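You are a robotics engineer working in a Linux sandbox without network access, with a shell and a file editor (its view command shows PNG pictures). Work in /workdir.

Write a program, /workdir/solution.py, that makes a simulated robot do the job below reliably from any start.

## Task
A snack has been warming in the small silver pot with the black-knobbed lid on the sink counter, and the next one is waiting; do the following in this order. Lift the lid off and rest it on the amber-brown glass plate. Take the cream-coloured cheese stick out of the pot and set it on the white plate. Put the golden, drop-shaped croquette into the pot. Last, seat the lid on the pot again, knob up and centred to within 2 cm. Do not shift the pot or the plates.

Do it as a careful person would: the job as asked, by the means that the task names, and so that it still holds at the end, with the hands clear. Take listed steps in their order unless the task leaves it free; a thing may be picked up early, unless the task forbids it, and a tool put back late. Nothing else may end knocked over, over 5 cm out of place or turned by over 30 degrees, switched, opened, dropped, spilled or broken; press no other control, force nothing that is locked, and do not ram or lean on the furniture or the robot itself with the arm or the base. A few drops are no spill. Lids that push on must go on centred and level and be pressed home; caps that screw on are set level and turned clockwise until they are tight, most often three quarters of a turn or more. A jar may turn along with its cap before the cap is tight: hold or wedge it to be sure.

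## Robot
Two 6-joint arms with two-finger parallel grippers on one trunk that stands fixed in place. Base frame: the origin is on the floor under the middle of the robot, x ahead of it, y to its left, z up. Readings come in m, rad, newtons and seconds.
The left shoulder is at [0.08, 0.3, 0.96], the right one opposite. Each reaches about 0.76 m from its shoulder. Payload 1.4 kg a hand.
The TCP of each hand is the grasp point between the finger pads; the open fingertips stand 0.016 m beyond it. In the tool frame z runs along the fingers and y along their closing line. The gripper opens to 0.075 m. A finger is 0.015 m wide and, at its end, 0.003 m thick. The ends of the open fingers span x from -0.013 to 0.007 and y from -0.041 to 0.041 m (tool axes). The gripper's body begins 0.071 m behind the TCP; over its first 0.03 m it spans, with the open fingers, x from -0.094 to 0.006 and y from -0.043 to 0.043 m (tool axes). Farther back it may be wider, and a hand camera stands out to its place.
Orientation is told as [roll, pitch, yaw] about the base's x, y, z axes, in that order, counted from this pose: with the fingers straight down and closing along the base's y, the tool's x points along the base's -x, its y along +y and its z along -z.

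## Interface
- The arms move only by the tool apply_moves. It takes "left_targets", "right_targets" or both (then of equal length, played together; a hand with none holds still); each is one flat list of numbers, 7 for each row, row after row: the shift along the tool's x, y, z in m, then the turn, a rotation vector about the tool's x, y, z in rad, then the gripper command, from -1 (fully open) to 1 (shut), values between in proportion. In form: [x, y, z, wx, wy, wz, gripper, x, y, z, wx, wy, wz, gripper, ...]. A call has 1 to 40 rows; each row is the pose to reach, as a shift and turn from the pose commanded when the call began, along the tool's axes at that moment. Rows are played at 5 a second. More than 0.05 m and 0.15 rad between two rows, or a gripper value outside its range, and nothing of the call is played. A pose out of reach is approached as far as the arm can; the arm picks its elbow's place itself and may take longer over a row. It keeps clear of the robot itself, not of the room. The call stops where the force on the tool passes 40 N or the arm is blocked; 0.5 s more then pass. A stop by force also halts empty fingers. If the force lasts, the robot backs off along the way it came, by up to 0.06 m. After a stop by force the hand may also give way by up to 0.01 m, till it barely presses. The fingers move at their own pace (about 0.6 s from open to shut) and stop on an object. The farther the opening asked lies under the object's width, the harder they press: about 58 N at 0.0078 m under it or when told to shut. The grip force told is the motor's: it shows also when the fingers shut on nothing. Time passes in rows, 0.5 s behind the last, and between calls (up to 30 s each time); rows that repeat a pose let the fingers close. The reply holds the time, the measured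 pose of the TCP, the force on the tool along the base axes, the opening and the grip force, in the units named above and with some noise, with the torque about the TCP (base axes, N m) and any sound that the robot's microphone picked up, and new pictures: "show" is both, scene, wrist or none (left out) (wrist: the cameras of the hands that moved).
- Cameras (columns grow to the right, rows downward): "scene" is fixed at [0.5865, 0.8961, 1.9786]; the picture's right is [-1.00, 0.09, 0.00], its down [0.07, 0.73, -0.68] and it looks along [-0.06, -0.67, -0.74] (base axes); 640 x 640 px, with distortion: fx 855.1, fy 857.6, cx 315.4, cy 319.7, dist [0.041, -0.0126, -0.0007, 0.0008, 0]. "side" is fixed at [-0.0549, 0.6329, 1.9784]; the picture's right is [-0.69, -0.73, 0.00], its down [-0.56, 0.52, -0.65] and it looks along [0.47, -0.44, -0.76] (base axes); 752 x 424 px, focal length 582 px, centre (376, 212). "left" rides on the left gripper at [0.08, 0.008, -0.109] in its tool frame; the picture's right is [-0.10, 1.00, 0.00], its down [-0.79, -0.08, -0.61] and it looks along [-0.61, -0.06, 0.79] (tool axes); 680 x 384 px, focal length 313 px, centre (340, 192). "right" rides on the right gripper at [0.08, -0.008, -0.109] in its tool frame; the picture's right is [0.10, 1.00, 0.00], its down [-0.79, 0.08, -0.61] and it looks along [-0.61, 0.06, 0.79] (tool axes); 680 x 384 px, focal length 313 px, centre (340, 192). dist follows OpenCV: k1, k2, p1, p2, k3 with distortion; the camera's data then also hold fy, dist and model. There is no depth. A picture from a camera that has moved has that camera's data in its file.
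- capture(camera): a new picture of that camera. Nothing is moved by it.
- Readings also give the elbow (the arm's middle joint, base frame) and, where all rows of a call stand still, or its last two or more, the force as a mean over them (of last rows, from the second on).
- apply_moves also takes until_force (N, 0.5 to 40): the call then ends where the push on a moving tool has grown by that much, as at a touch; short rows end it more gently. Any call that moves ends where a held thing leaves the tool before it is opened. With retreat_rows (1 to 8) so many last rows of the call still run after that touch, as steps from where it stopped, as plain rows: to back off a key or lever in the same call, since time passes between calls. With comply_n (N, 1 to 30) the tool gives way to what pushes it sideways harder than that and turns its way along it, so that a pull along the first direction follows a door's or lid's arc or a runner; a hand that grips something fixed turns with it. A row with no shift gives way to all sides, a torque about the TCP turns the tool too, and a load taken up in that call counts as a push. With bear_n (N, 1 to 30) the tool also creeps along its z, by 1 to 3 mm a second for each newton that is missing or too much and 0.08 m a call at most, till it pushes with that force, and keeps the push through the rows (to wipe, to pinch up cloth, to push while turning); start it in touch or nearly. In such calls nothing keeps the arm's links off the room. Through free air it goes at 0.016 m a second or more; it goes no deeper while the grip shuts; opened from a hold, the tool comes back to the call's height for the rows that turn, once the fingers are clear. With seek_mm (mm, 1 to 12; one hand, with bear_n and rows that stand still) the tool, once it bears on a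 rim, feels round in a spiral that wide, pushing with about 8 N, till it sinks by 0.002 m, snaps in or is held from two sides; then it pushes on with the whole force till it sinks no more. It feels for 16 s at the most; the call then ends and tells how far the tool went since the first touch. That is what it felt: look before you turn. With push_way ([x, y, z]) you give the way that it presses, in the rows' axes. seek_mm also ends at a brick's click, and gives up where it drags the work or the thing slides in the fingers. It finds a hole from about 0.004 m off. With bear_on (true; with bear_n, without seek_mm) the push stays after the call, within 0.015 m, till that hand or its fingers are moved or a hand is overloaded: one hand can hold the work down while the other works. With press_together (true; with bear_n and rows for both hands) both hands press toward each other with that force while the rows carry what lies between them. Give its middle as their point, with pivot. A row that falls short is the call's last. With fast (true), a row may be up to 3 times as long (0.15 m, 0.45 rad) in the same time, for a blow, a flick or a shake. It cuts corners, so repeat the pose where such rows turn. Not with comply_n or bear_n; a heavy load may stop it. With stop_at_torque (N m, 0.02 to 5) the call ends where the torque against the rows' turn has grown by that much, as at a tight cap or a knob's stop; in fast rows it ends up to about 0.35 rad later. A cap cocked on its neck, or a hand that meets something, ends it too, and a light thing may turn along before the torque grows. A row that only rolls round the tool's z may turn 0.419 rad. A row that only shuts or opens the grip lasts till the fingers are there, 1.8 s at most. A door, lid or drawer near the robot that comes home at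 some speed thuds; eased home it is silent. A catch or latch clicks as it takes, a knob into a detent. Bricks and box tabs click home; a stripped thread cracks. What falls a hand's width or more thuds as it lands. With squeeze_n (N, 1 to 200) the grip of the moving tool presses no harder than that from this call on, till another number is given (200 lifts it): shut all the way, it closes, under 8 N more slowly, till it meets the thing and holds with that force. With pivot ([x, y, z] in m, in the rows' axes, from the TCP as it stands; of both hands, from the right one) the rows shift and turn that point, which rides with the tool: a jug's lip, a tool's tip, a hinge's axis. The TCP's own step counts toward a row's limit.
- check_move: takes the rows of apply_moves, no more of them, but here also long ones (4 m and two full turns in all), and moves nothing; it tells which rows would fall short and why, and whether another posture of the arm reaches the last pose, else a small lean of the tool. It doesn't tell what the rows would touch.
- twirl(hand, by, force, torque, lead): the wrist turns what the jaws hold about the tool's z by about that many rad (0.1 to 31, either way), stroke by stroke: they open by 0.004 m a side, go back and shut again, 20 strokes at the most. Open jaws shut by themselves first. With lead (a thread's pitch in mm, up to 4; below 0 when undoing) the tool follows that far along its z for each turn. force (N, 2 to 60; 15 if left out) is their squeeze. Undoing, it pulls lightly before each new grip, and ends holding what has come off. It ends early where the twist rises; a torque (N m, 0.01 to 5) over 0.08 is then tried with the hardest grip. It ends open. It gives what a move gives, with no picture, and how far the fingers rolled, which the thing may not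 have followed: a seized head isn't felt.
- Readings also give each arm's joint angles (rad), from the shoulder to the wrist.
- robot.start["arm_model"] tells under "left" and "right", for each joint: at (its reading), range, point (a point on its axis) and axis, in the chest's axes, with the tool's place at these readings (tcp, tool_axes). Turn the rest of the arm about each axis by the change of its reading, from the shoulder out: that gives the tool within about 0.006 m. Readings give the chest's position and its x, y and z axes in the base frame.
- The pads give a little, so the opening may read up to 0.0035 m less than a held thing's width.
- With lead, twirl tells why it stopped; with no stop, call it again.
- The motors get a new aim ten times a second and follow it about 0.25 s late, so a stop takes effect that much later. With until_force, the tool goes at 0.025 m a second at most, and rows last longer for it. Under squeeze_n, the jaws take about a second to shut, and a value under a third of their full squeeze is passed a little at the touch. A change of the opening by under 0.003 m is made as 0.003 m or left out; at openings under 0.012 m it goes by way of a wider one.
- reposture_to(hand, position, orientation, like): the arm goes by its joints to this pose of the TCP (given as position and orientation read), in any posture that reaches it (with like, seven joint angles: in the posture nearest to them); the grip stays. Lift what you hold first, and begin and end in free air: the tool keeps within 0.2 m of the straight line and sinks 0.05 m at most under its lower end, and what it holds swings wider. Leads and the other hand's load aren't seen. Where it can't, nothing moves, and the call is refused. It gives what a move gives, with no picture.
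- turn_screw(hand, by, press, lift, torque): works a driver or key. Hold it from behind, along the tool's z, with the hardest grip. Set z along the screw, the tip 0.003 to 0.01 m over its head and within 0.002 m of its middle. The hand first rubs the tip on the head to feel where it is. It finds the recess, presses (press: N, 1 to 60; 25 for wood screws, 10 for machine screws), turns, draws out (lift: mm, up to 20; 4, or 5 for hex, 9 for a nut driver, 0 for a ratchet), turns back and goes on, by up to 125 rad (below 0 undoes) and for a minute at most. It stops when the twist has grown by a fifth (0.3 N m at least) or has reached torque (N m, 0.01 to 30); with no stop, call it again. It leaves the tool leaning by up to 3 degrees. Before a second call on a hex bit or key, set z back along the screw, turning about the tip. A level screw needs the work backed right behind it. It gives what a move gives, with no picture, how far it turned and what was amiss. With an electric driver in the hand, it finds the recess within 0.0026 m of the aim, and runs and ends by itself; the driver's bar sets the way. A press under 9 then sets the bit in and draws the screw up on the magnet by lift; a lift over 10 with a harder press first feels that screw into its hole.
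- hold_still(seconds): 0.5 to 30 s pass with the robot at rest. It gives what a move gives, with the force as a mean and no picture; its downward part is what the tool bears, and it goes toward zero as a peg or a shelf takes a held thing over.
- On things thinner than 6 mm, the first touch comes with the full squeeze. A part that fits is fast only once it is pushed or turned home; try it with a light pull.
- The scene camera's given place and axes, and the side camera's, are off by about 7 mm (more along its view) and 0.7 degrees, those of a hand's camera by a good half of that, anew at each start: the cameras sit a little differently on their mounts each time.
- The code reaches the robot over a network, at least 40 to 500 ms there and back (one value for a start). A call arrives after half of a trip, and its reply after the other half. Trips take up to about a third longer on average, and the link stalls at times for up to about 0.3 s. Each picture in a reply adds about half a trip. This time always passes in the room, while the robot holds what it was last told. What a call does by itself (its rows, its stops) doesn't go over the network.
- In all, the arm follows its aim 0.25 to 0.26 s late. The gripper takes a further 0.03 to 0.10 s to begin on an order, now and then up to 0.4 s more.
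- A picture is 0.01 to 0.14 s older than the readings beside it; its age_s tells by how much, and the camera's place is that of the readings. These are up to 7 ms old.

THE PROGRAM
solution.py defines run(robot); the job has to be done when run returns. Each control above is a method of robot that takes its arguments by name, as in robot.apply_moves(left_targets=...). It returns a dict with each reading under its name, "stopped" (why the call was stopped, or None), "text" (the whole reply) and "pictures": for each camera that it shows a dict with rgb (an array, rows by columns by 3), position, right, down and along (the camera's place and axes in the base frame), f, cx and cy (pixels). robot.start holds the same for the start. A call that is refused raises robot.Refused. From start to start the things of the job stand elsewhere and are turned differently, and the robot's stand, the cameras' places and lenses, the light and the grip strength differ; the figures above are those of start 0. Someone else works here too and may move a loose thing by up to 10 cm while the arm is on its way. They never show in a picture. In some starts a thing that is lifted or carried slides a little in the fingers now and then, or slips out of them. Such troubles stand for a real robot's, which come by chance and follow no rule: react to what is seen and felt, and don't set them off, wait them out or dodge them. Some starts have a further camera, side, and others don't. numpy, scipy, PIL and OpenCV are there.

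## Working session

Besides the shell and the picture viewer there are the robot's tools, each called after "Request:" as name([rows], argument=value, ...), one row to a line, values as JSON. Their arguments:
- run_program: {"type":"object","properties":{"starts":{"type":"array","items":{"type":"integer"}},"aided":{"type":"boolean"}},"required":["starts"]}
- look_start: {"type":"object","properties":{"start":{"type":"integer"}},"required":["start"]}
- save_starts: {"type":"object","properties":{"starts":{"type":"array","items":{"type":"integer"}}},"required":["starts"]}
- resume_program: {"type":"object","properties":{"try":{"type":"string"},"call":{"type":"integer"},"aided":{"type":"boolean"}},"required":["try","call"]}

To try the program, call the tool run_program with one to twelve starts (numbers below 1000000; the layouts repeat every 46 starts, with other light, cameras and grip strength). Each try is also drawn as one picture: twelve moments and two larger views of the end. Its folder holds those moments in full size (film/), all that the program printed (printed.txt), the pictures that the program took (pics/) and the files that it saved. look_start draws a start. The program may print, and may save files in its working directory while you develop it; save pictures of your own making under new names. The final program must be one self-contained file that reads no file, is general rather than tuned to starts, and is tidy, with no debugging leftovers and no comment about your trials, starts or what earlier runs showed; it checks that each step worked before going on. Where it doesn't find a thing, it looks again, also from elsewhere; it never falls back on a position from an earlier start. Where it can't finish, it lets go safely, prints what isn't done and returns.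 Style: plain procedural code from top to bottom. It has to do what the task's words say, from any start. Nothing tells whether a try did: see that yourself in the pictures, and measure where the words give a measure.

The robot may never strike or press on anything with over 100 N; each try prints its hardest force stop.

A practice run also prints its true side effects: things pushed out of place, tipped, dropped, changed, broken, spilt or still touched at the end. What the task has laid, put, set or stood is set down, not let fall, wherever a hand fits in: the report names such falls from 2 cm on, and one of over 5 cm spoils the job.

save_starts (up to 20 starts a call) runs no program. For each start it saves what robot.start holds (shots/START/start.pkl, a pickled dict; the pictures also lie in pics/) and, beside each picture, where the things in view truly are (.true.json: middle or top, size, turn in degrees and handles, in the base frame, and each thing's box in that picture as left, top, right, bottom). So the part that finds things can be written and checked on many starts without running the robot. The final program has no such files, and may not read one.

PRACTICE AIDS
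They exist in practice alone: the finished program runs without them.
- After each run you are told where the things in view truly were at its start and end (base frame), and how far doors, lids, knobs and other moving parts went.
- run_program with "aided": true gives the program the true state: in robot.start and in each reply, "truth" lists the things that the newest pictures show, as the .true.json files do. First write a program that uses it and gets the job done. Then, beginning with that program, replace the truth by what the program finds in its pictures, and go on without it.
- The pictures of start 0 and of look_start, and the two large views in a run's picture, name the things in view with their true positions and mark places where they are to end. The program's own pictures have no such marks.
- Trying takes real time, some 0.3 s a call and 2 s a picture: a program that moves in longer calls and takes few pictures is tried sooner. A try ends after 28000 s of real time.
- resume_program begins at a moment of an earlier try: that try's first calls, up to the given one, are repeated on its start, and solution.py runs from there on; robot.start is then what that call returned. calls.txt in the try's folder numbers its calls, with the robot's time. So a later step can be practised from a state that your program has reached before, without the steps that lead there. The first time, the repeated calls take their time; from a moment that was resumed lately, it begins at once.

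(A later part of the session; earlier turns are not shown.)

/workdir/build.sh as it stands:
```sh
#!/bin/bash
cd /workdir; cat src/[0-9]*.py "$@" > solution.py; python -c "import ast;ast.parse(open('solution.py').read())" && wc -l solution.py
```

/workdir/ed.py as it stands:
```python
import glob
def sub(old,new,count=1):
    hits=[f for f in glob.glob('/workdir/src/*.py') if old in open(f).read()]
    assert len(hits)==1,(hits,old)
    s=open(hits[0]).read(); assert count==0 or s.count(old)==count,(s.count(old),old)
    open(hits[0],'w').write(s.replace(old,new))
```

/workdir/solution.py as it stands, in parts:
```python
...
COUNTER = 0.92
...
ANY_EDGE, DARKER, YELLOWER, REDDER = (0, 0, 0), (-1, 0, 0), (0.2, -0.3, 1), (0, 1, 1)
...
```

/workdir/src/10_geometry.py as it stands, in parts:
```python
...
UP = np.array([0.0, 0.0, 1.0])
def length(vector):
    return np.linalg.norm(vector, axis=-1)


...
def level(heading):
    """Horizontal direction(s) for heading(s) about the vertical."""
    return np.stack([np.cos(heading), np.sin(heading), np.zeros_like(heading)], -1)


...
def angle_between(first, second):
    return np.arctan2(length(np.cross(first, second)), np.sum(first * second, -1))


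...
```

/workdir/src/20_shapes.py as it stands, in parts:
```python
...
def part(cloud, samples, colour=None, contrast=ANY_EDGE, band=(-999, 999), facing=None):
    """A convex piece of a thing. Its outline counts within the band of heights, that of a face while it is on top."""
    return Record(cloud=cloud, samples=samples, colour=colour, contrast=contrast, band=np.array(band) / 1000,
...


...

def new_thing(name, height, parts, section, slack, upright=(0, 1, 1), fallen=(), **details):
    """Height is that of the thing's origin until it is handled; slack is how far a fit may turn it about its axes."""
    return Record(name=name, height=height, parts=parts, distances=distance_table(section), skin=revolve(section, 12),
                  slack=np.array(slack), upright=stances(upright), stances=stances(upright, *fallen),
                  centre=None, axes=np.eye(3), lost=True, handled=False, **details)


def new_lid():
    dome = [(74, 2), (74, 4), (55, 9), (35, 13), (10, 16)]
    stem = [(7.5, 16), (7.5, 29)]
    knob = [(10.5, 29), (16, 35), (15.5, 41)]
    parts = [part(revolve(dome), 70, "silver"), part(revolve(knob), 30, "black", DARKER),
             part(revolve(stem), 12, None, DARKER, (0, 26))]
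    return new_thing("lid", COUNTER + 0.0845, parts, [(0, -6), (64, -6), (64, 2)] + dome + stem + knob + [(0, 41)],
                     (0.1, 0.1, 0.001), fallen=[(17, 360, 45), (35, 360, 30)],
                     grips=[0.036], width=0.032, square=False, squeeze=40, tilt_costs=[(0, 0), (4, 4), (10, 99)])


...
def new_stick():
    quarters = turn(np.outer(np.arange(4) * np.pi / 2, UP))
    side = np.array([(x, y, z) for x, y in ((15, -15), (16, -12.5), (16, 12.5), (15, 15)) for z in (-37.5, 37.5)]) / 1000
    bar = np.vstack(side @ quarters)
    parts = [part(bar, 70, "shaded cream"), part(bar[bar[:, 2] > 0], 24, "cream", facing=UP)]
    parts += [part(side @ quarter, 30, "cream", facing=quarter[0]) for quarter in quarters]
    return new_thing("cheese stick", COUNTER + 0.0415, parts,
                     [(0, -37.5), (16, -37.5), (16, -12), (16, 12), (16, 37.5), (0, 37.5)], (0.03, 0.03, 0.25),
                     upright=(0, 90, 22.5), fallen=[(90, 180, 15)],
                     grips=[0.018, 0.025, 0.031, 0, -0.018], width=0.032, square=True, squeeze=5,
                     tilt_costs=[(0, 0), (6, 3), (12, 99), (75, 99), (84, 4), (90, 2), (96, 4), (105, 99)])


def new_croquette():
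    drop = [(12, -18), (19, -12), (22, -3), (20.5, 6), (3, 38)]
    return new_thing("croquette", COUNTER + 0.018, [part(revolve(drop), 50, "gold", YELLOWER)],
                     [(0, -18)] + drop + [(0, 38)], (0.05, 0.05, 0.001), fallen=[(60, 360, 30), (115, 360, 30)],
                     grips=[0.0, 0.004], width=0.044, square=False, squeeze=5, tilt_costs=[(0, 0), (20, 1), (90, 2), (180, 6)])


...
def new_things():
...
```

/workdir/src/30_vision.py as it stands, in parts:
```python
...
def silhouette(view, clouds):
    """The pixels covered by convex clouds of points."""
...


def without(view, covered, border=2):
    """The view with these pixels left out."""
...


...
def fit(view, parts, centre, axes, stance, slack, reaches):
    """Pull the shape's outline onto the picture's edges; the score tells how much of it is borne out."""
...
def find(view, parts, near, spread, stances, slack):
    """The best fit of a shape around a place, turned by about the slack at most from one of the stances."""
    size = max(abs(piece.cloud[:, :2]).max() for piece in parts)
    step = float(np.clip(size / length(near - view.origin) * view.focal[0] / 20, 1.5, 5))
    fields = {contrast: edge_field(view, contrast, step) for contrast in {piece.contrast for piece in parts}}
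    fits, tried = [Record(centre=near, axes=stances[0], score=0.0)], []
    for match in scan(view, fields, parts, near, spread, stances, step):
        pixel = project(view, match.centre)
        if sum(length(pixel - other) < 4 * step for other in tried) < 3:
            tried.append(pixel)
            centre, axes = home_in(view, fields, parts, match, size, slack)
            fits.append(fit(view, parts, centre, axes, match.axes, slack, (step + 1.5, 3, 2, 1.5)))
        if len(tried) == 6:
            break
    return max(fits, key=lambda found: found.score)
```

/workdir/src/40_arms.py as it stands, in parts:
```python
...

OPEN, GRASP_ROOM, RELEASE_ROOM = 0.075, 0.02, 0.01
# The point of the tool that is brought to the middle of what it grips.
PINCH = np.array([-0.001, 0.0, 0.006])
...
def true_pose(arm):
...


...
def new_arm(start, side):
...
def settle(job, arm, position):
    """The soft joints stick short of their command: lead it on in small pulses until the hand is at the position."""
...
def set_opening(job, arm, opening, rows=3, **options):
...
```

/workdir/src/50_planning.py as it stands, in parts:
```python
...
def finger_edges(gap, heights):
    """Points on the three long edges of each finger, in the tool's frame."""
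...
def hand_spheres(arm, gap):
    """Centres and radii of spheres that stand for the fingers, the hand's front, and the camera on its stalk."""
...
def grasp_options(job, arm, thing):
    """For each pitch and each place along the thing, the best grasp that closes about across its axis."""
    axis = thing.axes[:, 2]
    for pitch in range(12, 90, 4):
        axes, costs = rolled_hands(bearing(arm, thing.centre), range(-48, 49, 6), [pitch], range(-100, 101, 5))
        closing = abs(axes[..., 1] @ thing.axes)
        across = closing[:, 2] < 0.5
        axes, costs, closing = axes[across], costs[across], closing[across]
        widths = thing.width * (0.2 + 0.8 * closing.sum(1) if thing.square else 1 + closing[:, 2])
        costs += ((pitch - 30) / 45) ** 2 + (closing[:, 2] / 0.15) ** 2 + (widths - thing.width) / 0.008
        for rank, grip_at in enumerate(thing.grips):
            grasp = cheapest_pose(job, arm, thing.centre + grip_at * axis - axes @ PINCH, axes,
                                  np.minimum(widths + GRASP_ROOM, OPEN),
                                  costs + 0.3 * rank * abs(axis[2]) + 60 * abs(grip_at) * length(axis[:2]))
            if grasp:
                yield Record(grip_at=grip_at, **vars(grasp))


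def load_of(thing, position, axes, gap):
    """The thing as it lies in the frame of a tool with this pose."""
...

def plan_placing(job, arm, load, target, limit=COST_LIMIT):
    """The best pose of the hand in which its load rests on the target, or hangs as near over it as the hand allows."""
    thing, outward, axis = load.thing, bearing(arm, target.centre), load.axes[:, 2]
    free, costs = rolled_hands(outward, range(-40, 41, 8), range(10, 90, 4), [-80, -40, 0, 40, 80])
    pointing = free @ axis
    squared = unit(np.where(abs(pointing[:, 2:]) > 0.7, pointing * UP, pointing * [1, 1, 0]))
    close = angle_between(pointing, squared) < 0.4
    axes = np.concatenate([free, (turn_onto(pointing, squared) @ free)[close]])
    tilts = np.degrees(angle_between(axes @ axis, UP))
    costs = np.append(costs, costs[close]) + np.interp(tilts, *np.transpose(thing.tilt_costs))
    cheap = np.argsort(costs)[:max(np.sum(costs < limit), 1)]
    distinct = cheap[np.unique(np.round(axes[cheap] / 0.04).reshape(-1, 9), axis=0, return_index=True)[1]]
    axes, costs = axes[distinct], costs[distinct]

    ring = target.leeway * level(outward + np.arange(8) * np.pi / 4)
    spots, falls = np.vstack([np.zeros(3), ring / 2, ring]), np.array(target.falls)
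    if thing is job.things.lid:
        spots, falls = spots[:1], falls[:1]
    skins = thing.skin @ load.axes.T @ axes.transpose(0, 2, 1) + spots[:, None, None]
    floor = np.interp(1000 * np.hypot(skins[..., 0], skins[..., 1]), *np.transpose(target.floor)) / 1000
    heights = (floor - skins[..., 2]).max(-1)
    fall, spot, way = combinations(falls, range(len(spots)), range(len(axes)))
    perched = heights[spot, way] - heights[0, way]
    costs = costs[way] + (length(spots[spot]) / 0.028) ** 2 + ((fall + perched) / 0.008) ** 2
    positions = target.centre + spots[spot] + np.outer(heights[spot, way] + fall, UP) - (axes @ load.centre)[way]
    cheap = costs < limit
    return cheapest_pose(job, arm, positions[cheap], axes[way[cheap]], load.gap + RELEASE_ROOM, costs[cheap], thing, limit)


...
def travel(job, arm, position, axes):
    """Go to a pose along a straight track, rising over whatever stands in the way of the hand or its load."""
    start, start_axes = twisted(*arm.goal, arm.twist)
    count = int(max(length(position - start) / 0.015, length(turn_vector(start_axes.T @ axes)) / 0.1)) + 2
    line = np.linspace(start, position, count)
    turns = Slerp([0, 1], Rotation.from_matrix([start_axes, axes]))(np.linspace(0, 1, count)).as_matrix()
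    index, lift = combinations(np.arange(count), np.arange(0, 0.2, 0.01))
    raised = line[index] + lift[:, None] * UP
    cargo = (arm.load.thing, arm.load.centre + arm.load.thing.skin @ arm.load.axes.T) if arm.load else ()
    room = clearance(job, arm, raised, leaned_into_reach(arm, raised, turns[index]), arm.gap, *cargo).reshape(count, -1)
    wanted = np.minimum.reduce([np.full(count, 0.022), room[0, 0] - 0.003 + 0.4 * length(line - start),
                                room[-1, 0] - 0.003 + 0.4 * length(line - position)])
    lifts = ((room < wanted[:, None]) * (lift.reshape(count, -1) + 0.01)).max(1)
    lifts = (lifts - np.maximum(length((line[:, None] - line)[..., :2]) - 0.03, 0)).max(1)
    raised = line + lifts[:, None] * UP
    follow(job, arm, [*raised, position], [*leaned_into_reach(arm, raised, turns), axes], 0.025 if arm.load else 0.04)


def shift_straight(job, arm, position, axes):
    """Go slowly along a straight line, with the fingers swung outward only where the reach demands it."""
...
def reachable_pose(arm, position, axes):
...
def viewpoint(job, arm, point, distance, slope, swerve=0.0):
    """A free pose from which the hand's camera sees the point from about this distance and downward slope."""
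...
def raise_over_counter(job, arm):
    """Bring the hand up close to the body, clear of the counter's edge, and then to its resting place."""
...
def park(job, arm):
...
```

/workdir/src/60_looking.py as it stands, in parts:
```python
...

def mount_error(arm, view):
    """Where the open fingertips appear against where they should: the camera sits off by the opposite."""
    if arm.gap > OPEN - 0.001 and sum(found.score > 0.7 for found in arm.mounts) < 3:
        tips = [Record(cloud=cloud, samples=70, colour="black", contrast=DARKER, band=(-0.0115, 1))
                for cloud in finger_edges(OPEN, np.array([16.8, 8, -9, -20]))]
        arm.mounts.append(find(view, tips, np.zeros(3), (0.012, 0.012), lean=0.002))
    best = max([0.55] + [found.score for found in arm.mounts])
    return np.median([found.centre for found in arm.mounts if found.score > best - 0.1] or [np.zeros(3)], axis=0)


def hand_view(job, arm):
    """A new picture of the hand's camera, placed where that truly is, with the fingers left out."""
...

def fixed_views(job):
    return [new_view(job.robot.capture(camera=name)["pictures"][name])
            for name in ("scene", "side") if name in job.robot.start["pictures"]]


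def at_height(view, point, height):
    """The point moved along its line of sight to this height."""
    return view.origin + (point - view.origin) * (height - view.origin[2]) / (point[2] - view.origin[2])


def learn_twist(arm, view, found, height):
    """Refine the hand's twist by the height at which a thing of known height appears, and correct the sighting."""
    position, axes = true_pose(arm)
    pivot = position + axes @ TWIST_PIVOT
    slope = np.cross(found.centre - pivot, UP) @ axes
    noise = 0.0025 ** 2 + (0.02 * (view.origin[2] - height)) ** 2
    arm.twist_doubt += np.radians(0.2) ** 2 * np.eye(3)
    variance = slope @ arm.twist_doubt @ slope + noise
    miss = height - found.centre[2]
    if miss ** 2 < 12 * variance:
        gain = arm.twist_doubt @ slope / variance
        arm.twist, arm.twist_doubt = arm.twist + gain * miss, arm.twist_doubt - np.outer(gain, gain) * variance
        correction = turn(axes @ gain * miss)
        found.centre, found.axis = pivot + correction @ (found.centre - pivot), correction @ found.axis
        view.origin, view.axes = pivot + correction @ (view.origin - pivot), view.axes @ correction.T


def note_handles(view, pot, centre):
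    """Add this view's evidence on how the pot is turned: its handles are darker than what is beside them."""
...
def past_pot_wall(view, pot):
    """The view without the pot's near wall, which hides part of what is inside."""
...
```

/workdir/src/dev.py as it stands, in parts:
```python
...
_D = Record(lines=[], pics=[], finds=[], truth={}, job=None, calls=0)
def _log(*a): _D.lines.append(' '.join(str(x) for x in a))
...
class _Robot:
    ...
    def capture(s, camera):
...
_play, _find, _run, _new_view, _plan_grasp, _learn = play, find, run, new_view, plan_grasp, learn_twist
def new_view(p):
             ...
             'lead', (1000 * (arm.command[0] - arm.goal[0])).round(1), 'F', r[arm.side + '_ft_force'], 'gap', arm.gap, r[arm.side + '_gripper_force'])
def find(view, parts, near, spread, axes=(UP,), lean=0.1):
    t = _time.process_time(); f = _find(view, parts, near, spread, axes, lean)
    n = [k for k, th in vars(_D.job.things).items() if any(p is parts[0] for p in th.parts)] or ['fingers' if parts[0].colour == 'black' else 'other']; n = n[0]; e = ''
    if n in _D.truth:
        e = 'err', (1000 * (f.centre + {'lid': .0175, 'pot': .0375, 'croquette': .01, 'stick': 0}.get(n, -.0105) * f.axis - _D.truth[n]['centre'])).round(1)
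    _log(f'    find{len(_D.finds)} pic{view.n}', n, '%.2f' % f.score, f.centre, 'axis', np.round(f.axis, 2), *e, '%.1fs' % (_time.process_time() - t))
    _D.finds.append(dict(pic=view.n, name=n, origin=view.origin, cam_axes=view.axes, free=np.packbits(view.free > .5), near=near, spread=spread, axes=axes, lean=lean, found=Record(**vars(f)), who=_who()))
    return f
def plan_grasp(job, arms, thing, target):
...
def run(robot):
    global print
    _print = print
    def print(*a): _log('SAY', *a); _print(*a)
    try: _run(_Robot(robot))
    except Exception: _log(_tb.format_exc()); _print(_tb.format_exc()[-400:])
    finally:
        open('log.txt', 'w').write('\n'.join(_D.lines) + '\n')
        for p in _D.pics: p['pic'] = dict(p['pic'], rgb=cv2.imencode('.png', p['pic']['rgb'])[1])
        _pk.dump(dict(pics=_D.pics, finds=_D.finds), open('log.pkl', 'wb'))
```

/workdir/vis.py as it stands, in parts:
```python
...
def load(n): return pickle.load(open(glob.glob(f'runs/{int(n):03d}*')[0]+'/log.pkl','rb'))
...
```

```bash
cd /workdir && python - <<'E'
from ed import sub
sub("grips=[0.036], width","grips={0.036: 0}, width")
sub("grips=[0.018, 0.025, 0.031, 0, -0.018]","grips={0.018: 0, 0.024: 1.5, 0.031: 7, 0: 0.5, -0.018: 1}")
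sub("grips=[0.0, 0.004]","grips={0.001: 0, 0.004: 1.5}")
sub("for rank, grip_at in enumerate(thing.grips):","for grip_at, grip_cost in thing.grips.items():")
sub("costs + 0.3 * rank * abs(axis[2]) + 60","costs + grip_cost + 60")
sub("(closing[:, 2] / 0.15) ** 2 + (widths","20 * closing[:, 2] + (widths")
sub("OPEN, GRASP_ROOM, RELEASE_ROOM = 0.075, 0.02, 0.01","OPEN, GRASP_ROOM, RELEASE_ROOM = 0.075, 0.015, 0.01")
s=open('src/60_looking.py').read()
s=s.replace('''        tips = [Record(cloud=cloud, samples=70, colour="black", contrast=DARKER, band=(-0.0115, 1))
                for cloud in finger_edges(OPEN, np.array([16.8, 8, -9, -20]))]
        arm.mounts.append(find(view, tips, np.zeros(3), (0.012, 0.012), lean=0.002))''','''        tips = [part(cloud, 70, "black", DARKER, (-11.5, 99)) for cloud in finger_edges(OPEN, [16.8, 8, -9, -20])]
        arm.mounts.append(find(view, tips, np.zeros(3), (0.012, 0.012), [np.eye(3)], np.full(3, 0.002)))''')
a=s.index('def fixed_views'); b=s.index('def at_height')
s=s[:a]+'''def fixed_views(job):
    return {name: new_view(job.robot.capture(camera=name)["pictures"][name])
            for name in ("scene", "side") if name in job.robot.start["pictures"]}


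'''+s[b:]
s=s.replace("found.centre, found.axis = pivot + correction @ (found.centre - pivot), correction @ found.axis","found.centre, found.axes = pivot + correction @ (found.centre - pivot), correction @ found.axes")
s=s.replace("looking\n\ndef mount_error","""looking

# Scores of a fit from which it is taken as certain, and as worth following up.
SURE, LIKELY = 0.55, 0.3


def mount_error""")
s=s.rstrip()+'''


def in_pot(job, point):
    pot = job.things.pot
    return pot.centre is not None and length((point - pot.centre)[:2]) < 0.062 and point[2] < pot.centre[2] + pot.brim


def covers_pot(job):
    lid, pot = job.things.lid, job.things.pot
    return length((lid.centre - pot.centre)[:2]) < 0.09


def best_of(fits):
    return max(fits, key=lambda found: found.score)


def seek(job, view, thing, near, spread, ways):
    """The best fit of the thing around a place, allowing for what the pot hides of a snack in it."""
    if thing.snack and in_pot(job, near):
        view = past_pot_wall(view, job.things.pot)
    return find(view, thing.parts, near, spread, ways, thing.slack)


def seek_widely(job, view, thing, near, radius, depth):
    """The best fit within a radius, in all the ways in which the thing may have come to rest."""
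    height, depth = (COUNTER + 0.045, depth + 0.03) if thing.handled else (thing.height, depth)
    ways = thing.stances if thing.handled else thing.upright
    fits = [find(view, thing.parts, np.append(near[:2], height), (radius, depth), ways, thing.slack)]
    if thing.snack and job.things.lid.handled:
        fits.append(seek(job, view, thing, job.things.pot.centre + 0.035 * UP, (0.05, 0.025), thing.stances))
    return best_of(fits)


def note(job, view, thing, found):
    """Take a fit as the thing's pose. Until the lid is lifted, it also tells where the pot and the stick are."""
    thing.centre, thing.axes, thing.lost = found.centre, found.axes, False
    things = job.things
    if thing is things.lid and not thing.handled:
        for hidden in (things.pot, things.stick):
            hidden.centre, hidden.lost = found.centre + (hidden.height - thing.height) * UP, False
    if thing is things.pot or thing is things.lid and not thing.handled:
        note_handles(view, things.pot, things.pot.centre)


def lookouts(job):
    """Pictures of the counter: first from the fixed cameras, then from each hand in several directions."""
    for arm in job.arms:
        park(job, arm)
    yield list(fixed_views(job).values()), 0.015
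    for heading in (-0.45, 0.45, 0.0, 1.1):
        for arm in job.arms:
            if not arm.load:
                point = arm.base * [1, 1, 0] + 0.52 * level(heading * np.sign(arm.base[1])) + COUNTER * UP
                arm.opening = OPEN
                travel(job, arm, *viewpoint(job, arm, point, 0.42, 0.7))
                view = hand_view(job, arm)
                park(job, arm)
                yield [view], 0.05


def locate(job, things):
    """Find out roughly where those of the things are whose place isn't known."""
    sought = [thing for thing in things if thing.lost]
    scores = {thing.name: LIKELY for thing in sought}
    for views, depth in lookouts(job) if sought else ():
        for thing in sought:
            for view in views:
                found = seek_widely(job, view, thing, np.array([0.2, 0.0]), 0.9, depth)
                if not thing.handled and len(views) > 0 and view.origin[2] > COUNTER + 0.5:
                    found.centre = at_height(view, found.centre, thing.height)
                found.score *= 0.6 ** sum(length((found.centre - place)[:2]) < 0.04 for place in thing.missed_at)
                if found.score > scores[thing.name]:
                    scores[thing.name] = found.score
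                    note(job, view, thing, found)
        sought = [thing for thing in sought if scores[thing.name] < SURE]
        if not sought:
            return
    for thing in sought:
        if thing.lost:
            thing.missed_at.clear()
            raise RuntimeError(f"the {thing.name} is nowhere to be seen")


def sight(job, arm, thing, spread, ways):
    """Measure the thing with the hand's camera: where it is expected, else farther around. Returns the view and fit."""
    view = hand_view(job, arm)
    found = seek(job, view, thing, thing.centre, spread, ways)
    if found.score < SURE:
        other = seek_widely(job, view, thing, thing.centre, 0.14, 0.03)
        found = other if other.score > found.score + 0.05 else found
    if found.score < LIKELY:
        thing.lost = True
        thing.missed_at.append(thing.centre)
        raise RuntimeError(f"the {thing.name} is not where it was expected")
    return view, found


def inspect(job, arm, thing):
    """Bring the hand's camera close to a resting thing and measure it."""
    arm.opening = OPEN
    for _ in range(3):
        expected = thing.centre
        slope = 0.85 if thing.snack and in_pot(job, expected) else 0.65
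        travel(job, arm, *viewpoint(job, arm, expected + thing.skin[:, 2].mean() * UP, 0.28, slope))
        view, found = sight(job, arm, thing, (0.05, 0.04), [thing.axes] if thing.handled else thing.upright)
        if not thing.handled and not thing.snack:
            learn_twist(arm, view, found, thing.height)
        if thing.handled:
            found.centre[2] = max(found.centre[2], COUNTER - (thing.skin @ found.axes[2]).min())
        else:
            found.centre[2] = thing.height
        if not thing.grips:
            found.axes = np.eye(3)
        note(job, view, thing, found)
        if length((thing.centre - expected)[:2]) < 0.05:
            return


def watch(job, arm, target, offsets, radius):
    """Where the cameras that stand still see the target, past the working hand. Each may be given a known offset."""
    views = {**fixed_views(job), **{other.side: hand_view(job, other) for other in job.arms if other is not arm}}
    position, axes = true_pose(arm)
    clouds = [hand_spheres(arm, OPEN)[0]] + ([load_skin(arm.load)] if arm.load else [])
    sightings = {}
    for name in views if offsets is None else offsets:
        view = views[name]
        view.origin = view.origin + (0 if offsets is None else offsets[name])
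        view = without(view, silhouette(view, [position + cloud @ axes.T for cloud in clouds]), 4)
        found = seek(job, view, target, target.centre, (radius, 0.04 if offsets is None else 0.02), target.upright)
        if found.score > 0.4:
            sightings[name] = Record(centre=at_height(view, found.centre, target.centre[2]), score=found.score)
    return sightings


'''
s=s.replace(" and len(views) > 0 and "," and ")
open('src/60_looking.py','w').write(s)
sub("    return max(fits, key=lambda found: found.score)\n\n\ndef seek(","    return max(fits, key=lambda found: found.score)\n\n\ndef seek(")
sub("def new_thing(name, height, parts, section, slack, upright=(0, 1, 1), fallen=(), **details):","def new_thing(name, height, parts, section, slack, upright=(0, 1, 1), fallen=(), snack=False, grips=None, **details):")
sub("centre=None, axes=np.eye(3), lost=True, handled=False, **details)","snack=snack, grips=grips,\n                  centre=None, axes=np.eye(3), lost=True, handled=False, missed_at=[], **details)")
sub("upright=(0, 90, 22.5), fallen=[(90, 180, 15)],","upright=(0, 90, 22.5), fallen=[(90, 180, 15)], snack=True,")
sub("fallen=[(60, 360, 30), (115, 360, 30)],","fallen=[(60, 360, 30), (115, 360, 30)], snack=True,")
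sub('''def plan_placing(''','''def load_skin(load):
    return load.centre + load.thing.skin @ load.axes.T


def plan_placing(''')
sub("(arm.load.thing, arm.load.centre + arm.load.thing.skin @ arm.load.axes.T)","(arm.load.thing, load_skin(arm.load))")
E
cat > src/70_task.py <<'E'
# -------------------------------------------------------------------------------------------------- task

ATTEMPTS = 8


def follow_load(arm):
    """Keep the held thing's pose up with the hand."""
    position, axes = true_pose(arm)
    arm.load.thing.centre, arm.load.thing.axes = position + axes @ arm.load.centre, axes @ arm.load.axes


def holds(arm, thing):
    return 0.6 * thing.width < arm.gap < 1.6 * thing.width


def pick(job, arm, thing, target):
    """Take the thing in a way that suits the target, looking again before and after the last approach."""
    grasp = plan_grasp(job, [arm], thing, target)
    arm.opening = grasp.gap
    travel(job, arm, *reachable_pose(arm, grasp.position - 0.05 * grasp.axes[:, 2], grasp.axes))
    for approaching in (True, False):
        view, found = sight(job, arm, thing, (0.018, 0.012), [thing.axes])
        moved = length(found.centre - thing.centre) > 0.022
        note(job, view, thing, found)
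        if moved:
            raise RuntimeError(f"the {thing.name} has moved")
        position = thing.centre + grasp.grip_at * thing.axes[:, 2] - grasp.axes @ PINCH
        if approaching:
            shift_straight(job, arm, position + 0.003 * UP, grasp.axes)
        settle(job, arm, position)
    thing.handled = True
    set_opening(job, arm, 0.0, 10, squeeze_n=thing.squeeze)
    if not holds(arm, thing):
        raise RuntimeError(f"the fingers did not close on the {thing.name}")
    arm.load = load_of(thing, *true_pose(arm), arm.gap)
    arm.load.centre[1] = -grasp.grip_at * arm.load.axes[1, 2]
    arm.taken_at = true_pose(arm)


def check_load(job, arm):
    """See how the thing lies in the fingers now, since it may have slid."""
    thing = arm.load.thing
    if not holds(arm, thing):
        raise RuntimeError(f"the {thing.name} is no longer held properly")
    view = hand_view(job, arm)
    follow_load(arm)
    found = find(view, thing.parts, thing.centre, (0.012, 0.015), [thing.axes], np.maximum(thing.slack, [0.1, 0.1, 0]))
    if found.score > LIKELY:
        thing.centre, thing.axes = found.centre, found.axes
        arm.load = load_of(thing, *true_pose(arm), arm.gap)


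def placing_on(job, arm, target):
    placing = plan_placing(job, arm, arm.load, target)
    if placing is None:
        raise RuntimeError(f"no way to set the {arm.load.thing.name} down as it is held")
    return placing


def let_go(job, arm):
    """Open the fingers just enough and draw them back along themselves."""
    position, axes = true_pose(arm)
    follow_load(arm)
    set_opening(job, arm, min(arm.gap + RELEASE_ROOM, OPEN), 5)
    arm.load = None
    shift_straight(job, arm, *reachable_pose(arm, position - 0.05 * axes[:, 2] + 0.01 * UP, axes))


def lower(job, arm, position, axes):
    shift_straight(job, arm, *reachable_pose(arm, position + 0.009 * UP, axes))
    settle(job, arm, position + 0.001 * UP)


def place(job, arm, target, offsets):
    """Carry the load over the target, check that both are where they should be, and set it down."""
    for _ in range(3):
        placing = placing_on(job, arm, target)
        bottom = placing.position[2] + (load_skin(arm.load) @ placing.axes[2]).min()
        lift = max(target.centre[2] + target.brim + 0.015 - bottom, 0.025)
        travel(job, arm, *reachable_pose(arm, placing.position + lift * UP, placing.axes))
        sightings = watch(job, arm, target, offsets, 0.13)
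        seen_at = best_of(sightings.values()).centre if sightings else target.centre
        if length(seen_at - target.centre) < 0.012:
            break
        target.centre = seen_at
    check_load(job, arm)
    placing = placing_on(job, arm, target)
    travel(job, arm, *reachable_pose(arm, placing.position + lift * UP, placing.axes))
    lower(job, arm, placing.position, placing.axes)
    let_go(job, arm)


def rests_on(job, thing, target):
    away = length((thing.centre - target.centre)[:2])
    bottom = thing.centre[2] + (thing.skin @ thing.axes[2]).min()
    if not thing.handled or thing.lost or bottom > target.centre[2] + target.brim + 0.008:
        return False
    if thing.snack:
        return away < 0.055
    return away < (0.01 if target is job.things.pot else 0.03) and angle_between(thing.axes[:, 2], UP) < 0.2


def take_turn(job, arm):
    """Only one hand is over the counter at a time."""
    for other in job.arms:
        if other is not arm:
            park(job, other)
    return arm


def move_thing(job, thing, target):
    """One attempt to bring the thing onto the target; it ends with a look at the result."""
    pot = job.things.pot
    locate(job, [target, thing])
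    if thing.unchecked:
        inspect(job, take_turn(job, min(job.arms, key=lambda arm: length(thing.centre - arm.base))), thing)
        thing.unchecked = False
        if rests_on(job, thing, target):
            return
    arm = take_turn(job, plan_grasp(job, job.arms, thing, target).arm)
    offsets = {}
    if not (target is pot and covers_pot(job)):
        inspect(job, arm, target)
        offsets = {name: target.centre - seen.centre for name, seen in watch(job, arm, target, None, 0.05).items()}
    if target is not pot and not covers_pot(job) and length(thing.centre - pot.centre) < 0.17:
        inspect(job, arm, pot)
    inspect(job, arm, thing)
    pick(job, arm, thing, target)
    place(job, arm, target, offsets)
    inspect(job, arm, thing)


def recover(job, thing):
    """After a setback: put back what is still held, and get the hand clear."""
    thing.unchecked = thing.handled
    for arm in job.arms:
        if arm.load and arm.gap > 0.006:
            position, axes = arm.taken_at
            travel(job, arm, *reachable_pose(arm, position + 0.02 * UP, axes))
            lower(job, arm, position, axes)
            let_go(job, arm)
        elif not arm.parked:
            if arm.load:
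                follow_load(arm)
                thing.centre[2], arm.load = min(thing.centre[2], COUNTER + 0.04), None
            position, axes = true_pose(arm)
            set_opening(job, arm, max(arm.opening, min(arm.gap + RELEASE_ROOM, OPEN)))
            shift_straight(job, arm, *reachable_pose(arm, position - 0.04 * axes[:, 2] + 0.01 * UP, axes))


def do_step(job, thing, target):
    """Try until the thing is seen to rest on the target. Returns whether it does."""
    for _ in range(ATTEMPTS):
        try:
            move_thing(job, thing, target)
            if rests_on(job, thing, target):
                return True
            print(f"The {thing.name} does not rest properly at the {target.name} yet.")
        except (RuntimeError, job.robot.Refused) as setback:
            print(f"Setback: {setback}.")
            for _ in range(3):
                try:
                    recover(job, thing)
                    break
                except (RuntimeError, job.robot.Refused) as setback:
                    print(f"Setback: {setback}.")
    return False


def run(robot):
    job = Record(robot=robot, things=new_things(), arms=[new_arm(robot.start, side) for side in ("left", "right")])
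    things = job.things
    steps = [(things.lid, things.amber), (things.stick, things.white), (things.croquette, things.pot),
             (things.lid, things.pot)]
    try:
        for arm in job.arms:
            raise_over_counter(job, arm)
        locate(job, [things.lid, things.amber, things.white, things.croquette])
        while steps and do_step(job, *steps[0]):
            steps.pop(0)
        for arm in job.arms:
            park(job, arm)
    except (RuntimeError, robot.Refused) as setback:
        print(f"Stopped: {setback}.")
    for thing, target in steps:
        print(f"Not done: the {thing.name} to the {target.name}.")
    if not steps:
        print("Done.")
E
python - <<'E'
from ed import sub
sub("lost=True, handled=False, missed_at=[]","lost=True, handled=False, unchecked=False, missed_at=[]")
s=open('/workdir/src/dev.py').read()
s=s.replace('''def find(view, parts, near, spread, axes=(UP,), lean=0.1):
    t = _time.process_time(); f = _find(view, parts, near, spread, axes, lean)''','''def find(view, parts, near, spread, axes, lean):
    t = _time.process_time(); f = _find(view, parts, near, spread, axes, lean); f.axis = f.axes[:, 2]''')
s=s.replace("found=Record(**vars(f))","found=_pk.loads(_pk.dumps(f)), pot=None if _D.job.things.pot.centre is None else _D.job.things.pot.centre.copy()").replace("near=near,","near=near.copy(),")
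s=s.replace("'axis', np.round(f.axis, 2),","'axis', np.round(f.axis, 2), *(['yaw %.0f' % ((np.degrees(np.arctan2(f.axes[1, 0], f.axes[0, 0])) + 45) % 90 - 45)] if n == 'stick' else []), 'r%.2f' % spread[0],")
s=s.replace("f'    find{len(_D.finds)} pic{view.n}', n,","f'    find{len(_D.finds)} pic{view.n}', _D.pics[view.n]['camera'], n,")
s=s.replace("    try: _run(_Robot(robot))\n","    try: _run(_Robot(robot)); _log('END cpu %.0f' % _time.process_time(), 't', _D.last['time_s'])\n")
open('/workdir/src/dev.py','w').write(s)
E
./build.sh src/dev.py
```

```text
1190 solution.py
```

Request:
run_program(starts=[4,18], aided=true)

```text
start 4: the program ran to its end; ended at 513 s after 210 calls; force stops 0; side effects: none; picture: runs/009_start4/film.png
truly, at the start (base frame, m): small pot lid middle [0.554, -0.012, 1.022], turned -86.0 degrees; side plate middle [0.542, -0.273, 0.932], turned 122.0 degrees; curd cheese stick middle [0.552, 0.011, 0.961], turned -86.0 degrees; side plate middle [0.653, 0.26, 0.934], turned 100.0 degrees; chicken croquette middle [0.443, 0.172, 0.948], turned 117.0 degrees; small pot middle [0.553, -0.009, 0.958], turned 4.0 degrees; steel beaker middle [0.606, -0.181, 0.604], turned -86.0 degrees
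truly, at the end (base frame, m): small pot lid middle [0.545, -0.015, 1.018], turned -85.0 degrees; side plate middle [0.542, -0.273, 0.932], turned 122.0 degrees; curd cheese stick middle [0.651, 0.254, 0.943], turned -107.0 degrees; side plate middle [0.653, 0.26, 0.934], turned 100.0 degrees; chicken croquette middle [0.565, -0.025, 0.952], turned 102.0 degrees; small pot middle [0.551, -0.009, 0.958], turned 3.0 degrees
Setback: the cheese stick has moved.
Setback: the cheese stick has moved.
Setback: the cheese stick has moved.
Done.

start 18: the program ran to its end; ended at 1520 s after 251 calls; force stops 0; side effects: none; picture: runs/009_start18/film.png
truly, at the start (base frame, m): small pot lid middle [0.49, -0.042, 1.022], turned -94.0 degrees; side plate middle [0.447, -0.298, 0.932], turned 86.0 degrees; curd cheese stick middle [0.491, -0.018, 0.961], turned -94.0 degrees; side plate middle [0.636, 0.255, 0.934], turned 150.0 degrees; chicken croquette middle [0.41, 0.077, 0.948], turned -20.0 degrees; small pot middle [0.49, -0.039, 0.958], turned -4.0 degrees; drinking glass middle [0.677, -0.376, 0.97], turned -94.0 degrees
truly, at the end (base frame, m): small pot lid middle [0.444, -0.298, 0.955], turned -112.0 degrees; side plate middle [0.447, -0.298, 0.932], turned 86.0 degrees; curd cheese stick middle [0.606, 0.259, 0.966], turned -103.0 degrees; side plate middle [0.636, 0.255, 0.934], turned 150.0 degrees; chicken croquette middle [0.489, -0.039, 0.952], turned -29.0 degrees; small pot middle [0.49, -0.039, 0.958], turned -4.0 degrees; drinking glass middle [0.677, -0.376, 0.97], turned -94.0 degrees; drinking glass middle [0.685, -0.26, 0.97], turned -94.0 degrees
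Setback: the croquette has moved.
The croquette does not rest properly at the pot yet.
Setback: the croquette is not where it was expected.
Setback: the croquette is not where it was expected.
Setback: the croquette is not where it was expected.
Setback: the croquette is not where it was expected.
Setback: the croquette is not where it was expected.
Setback: the croquette is not where it was expected.
Not done: the croquette to the pot.
Not done: the lid to the pot.
```

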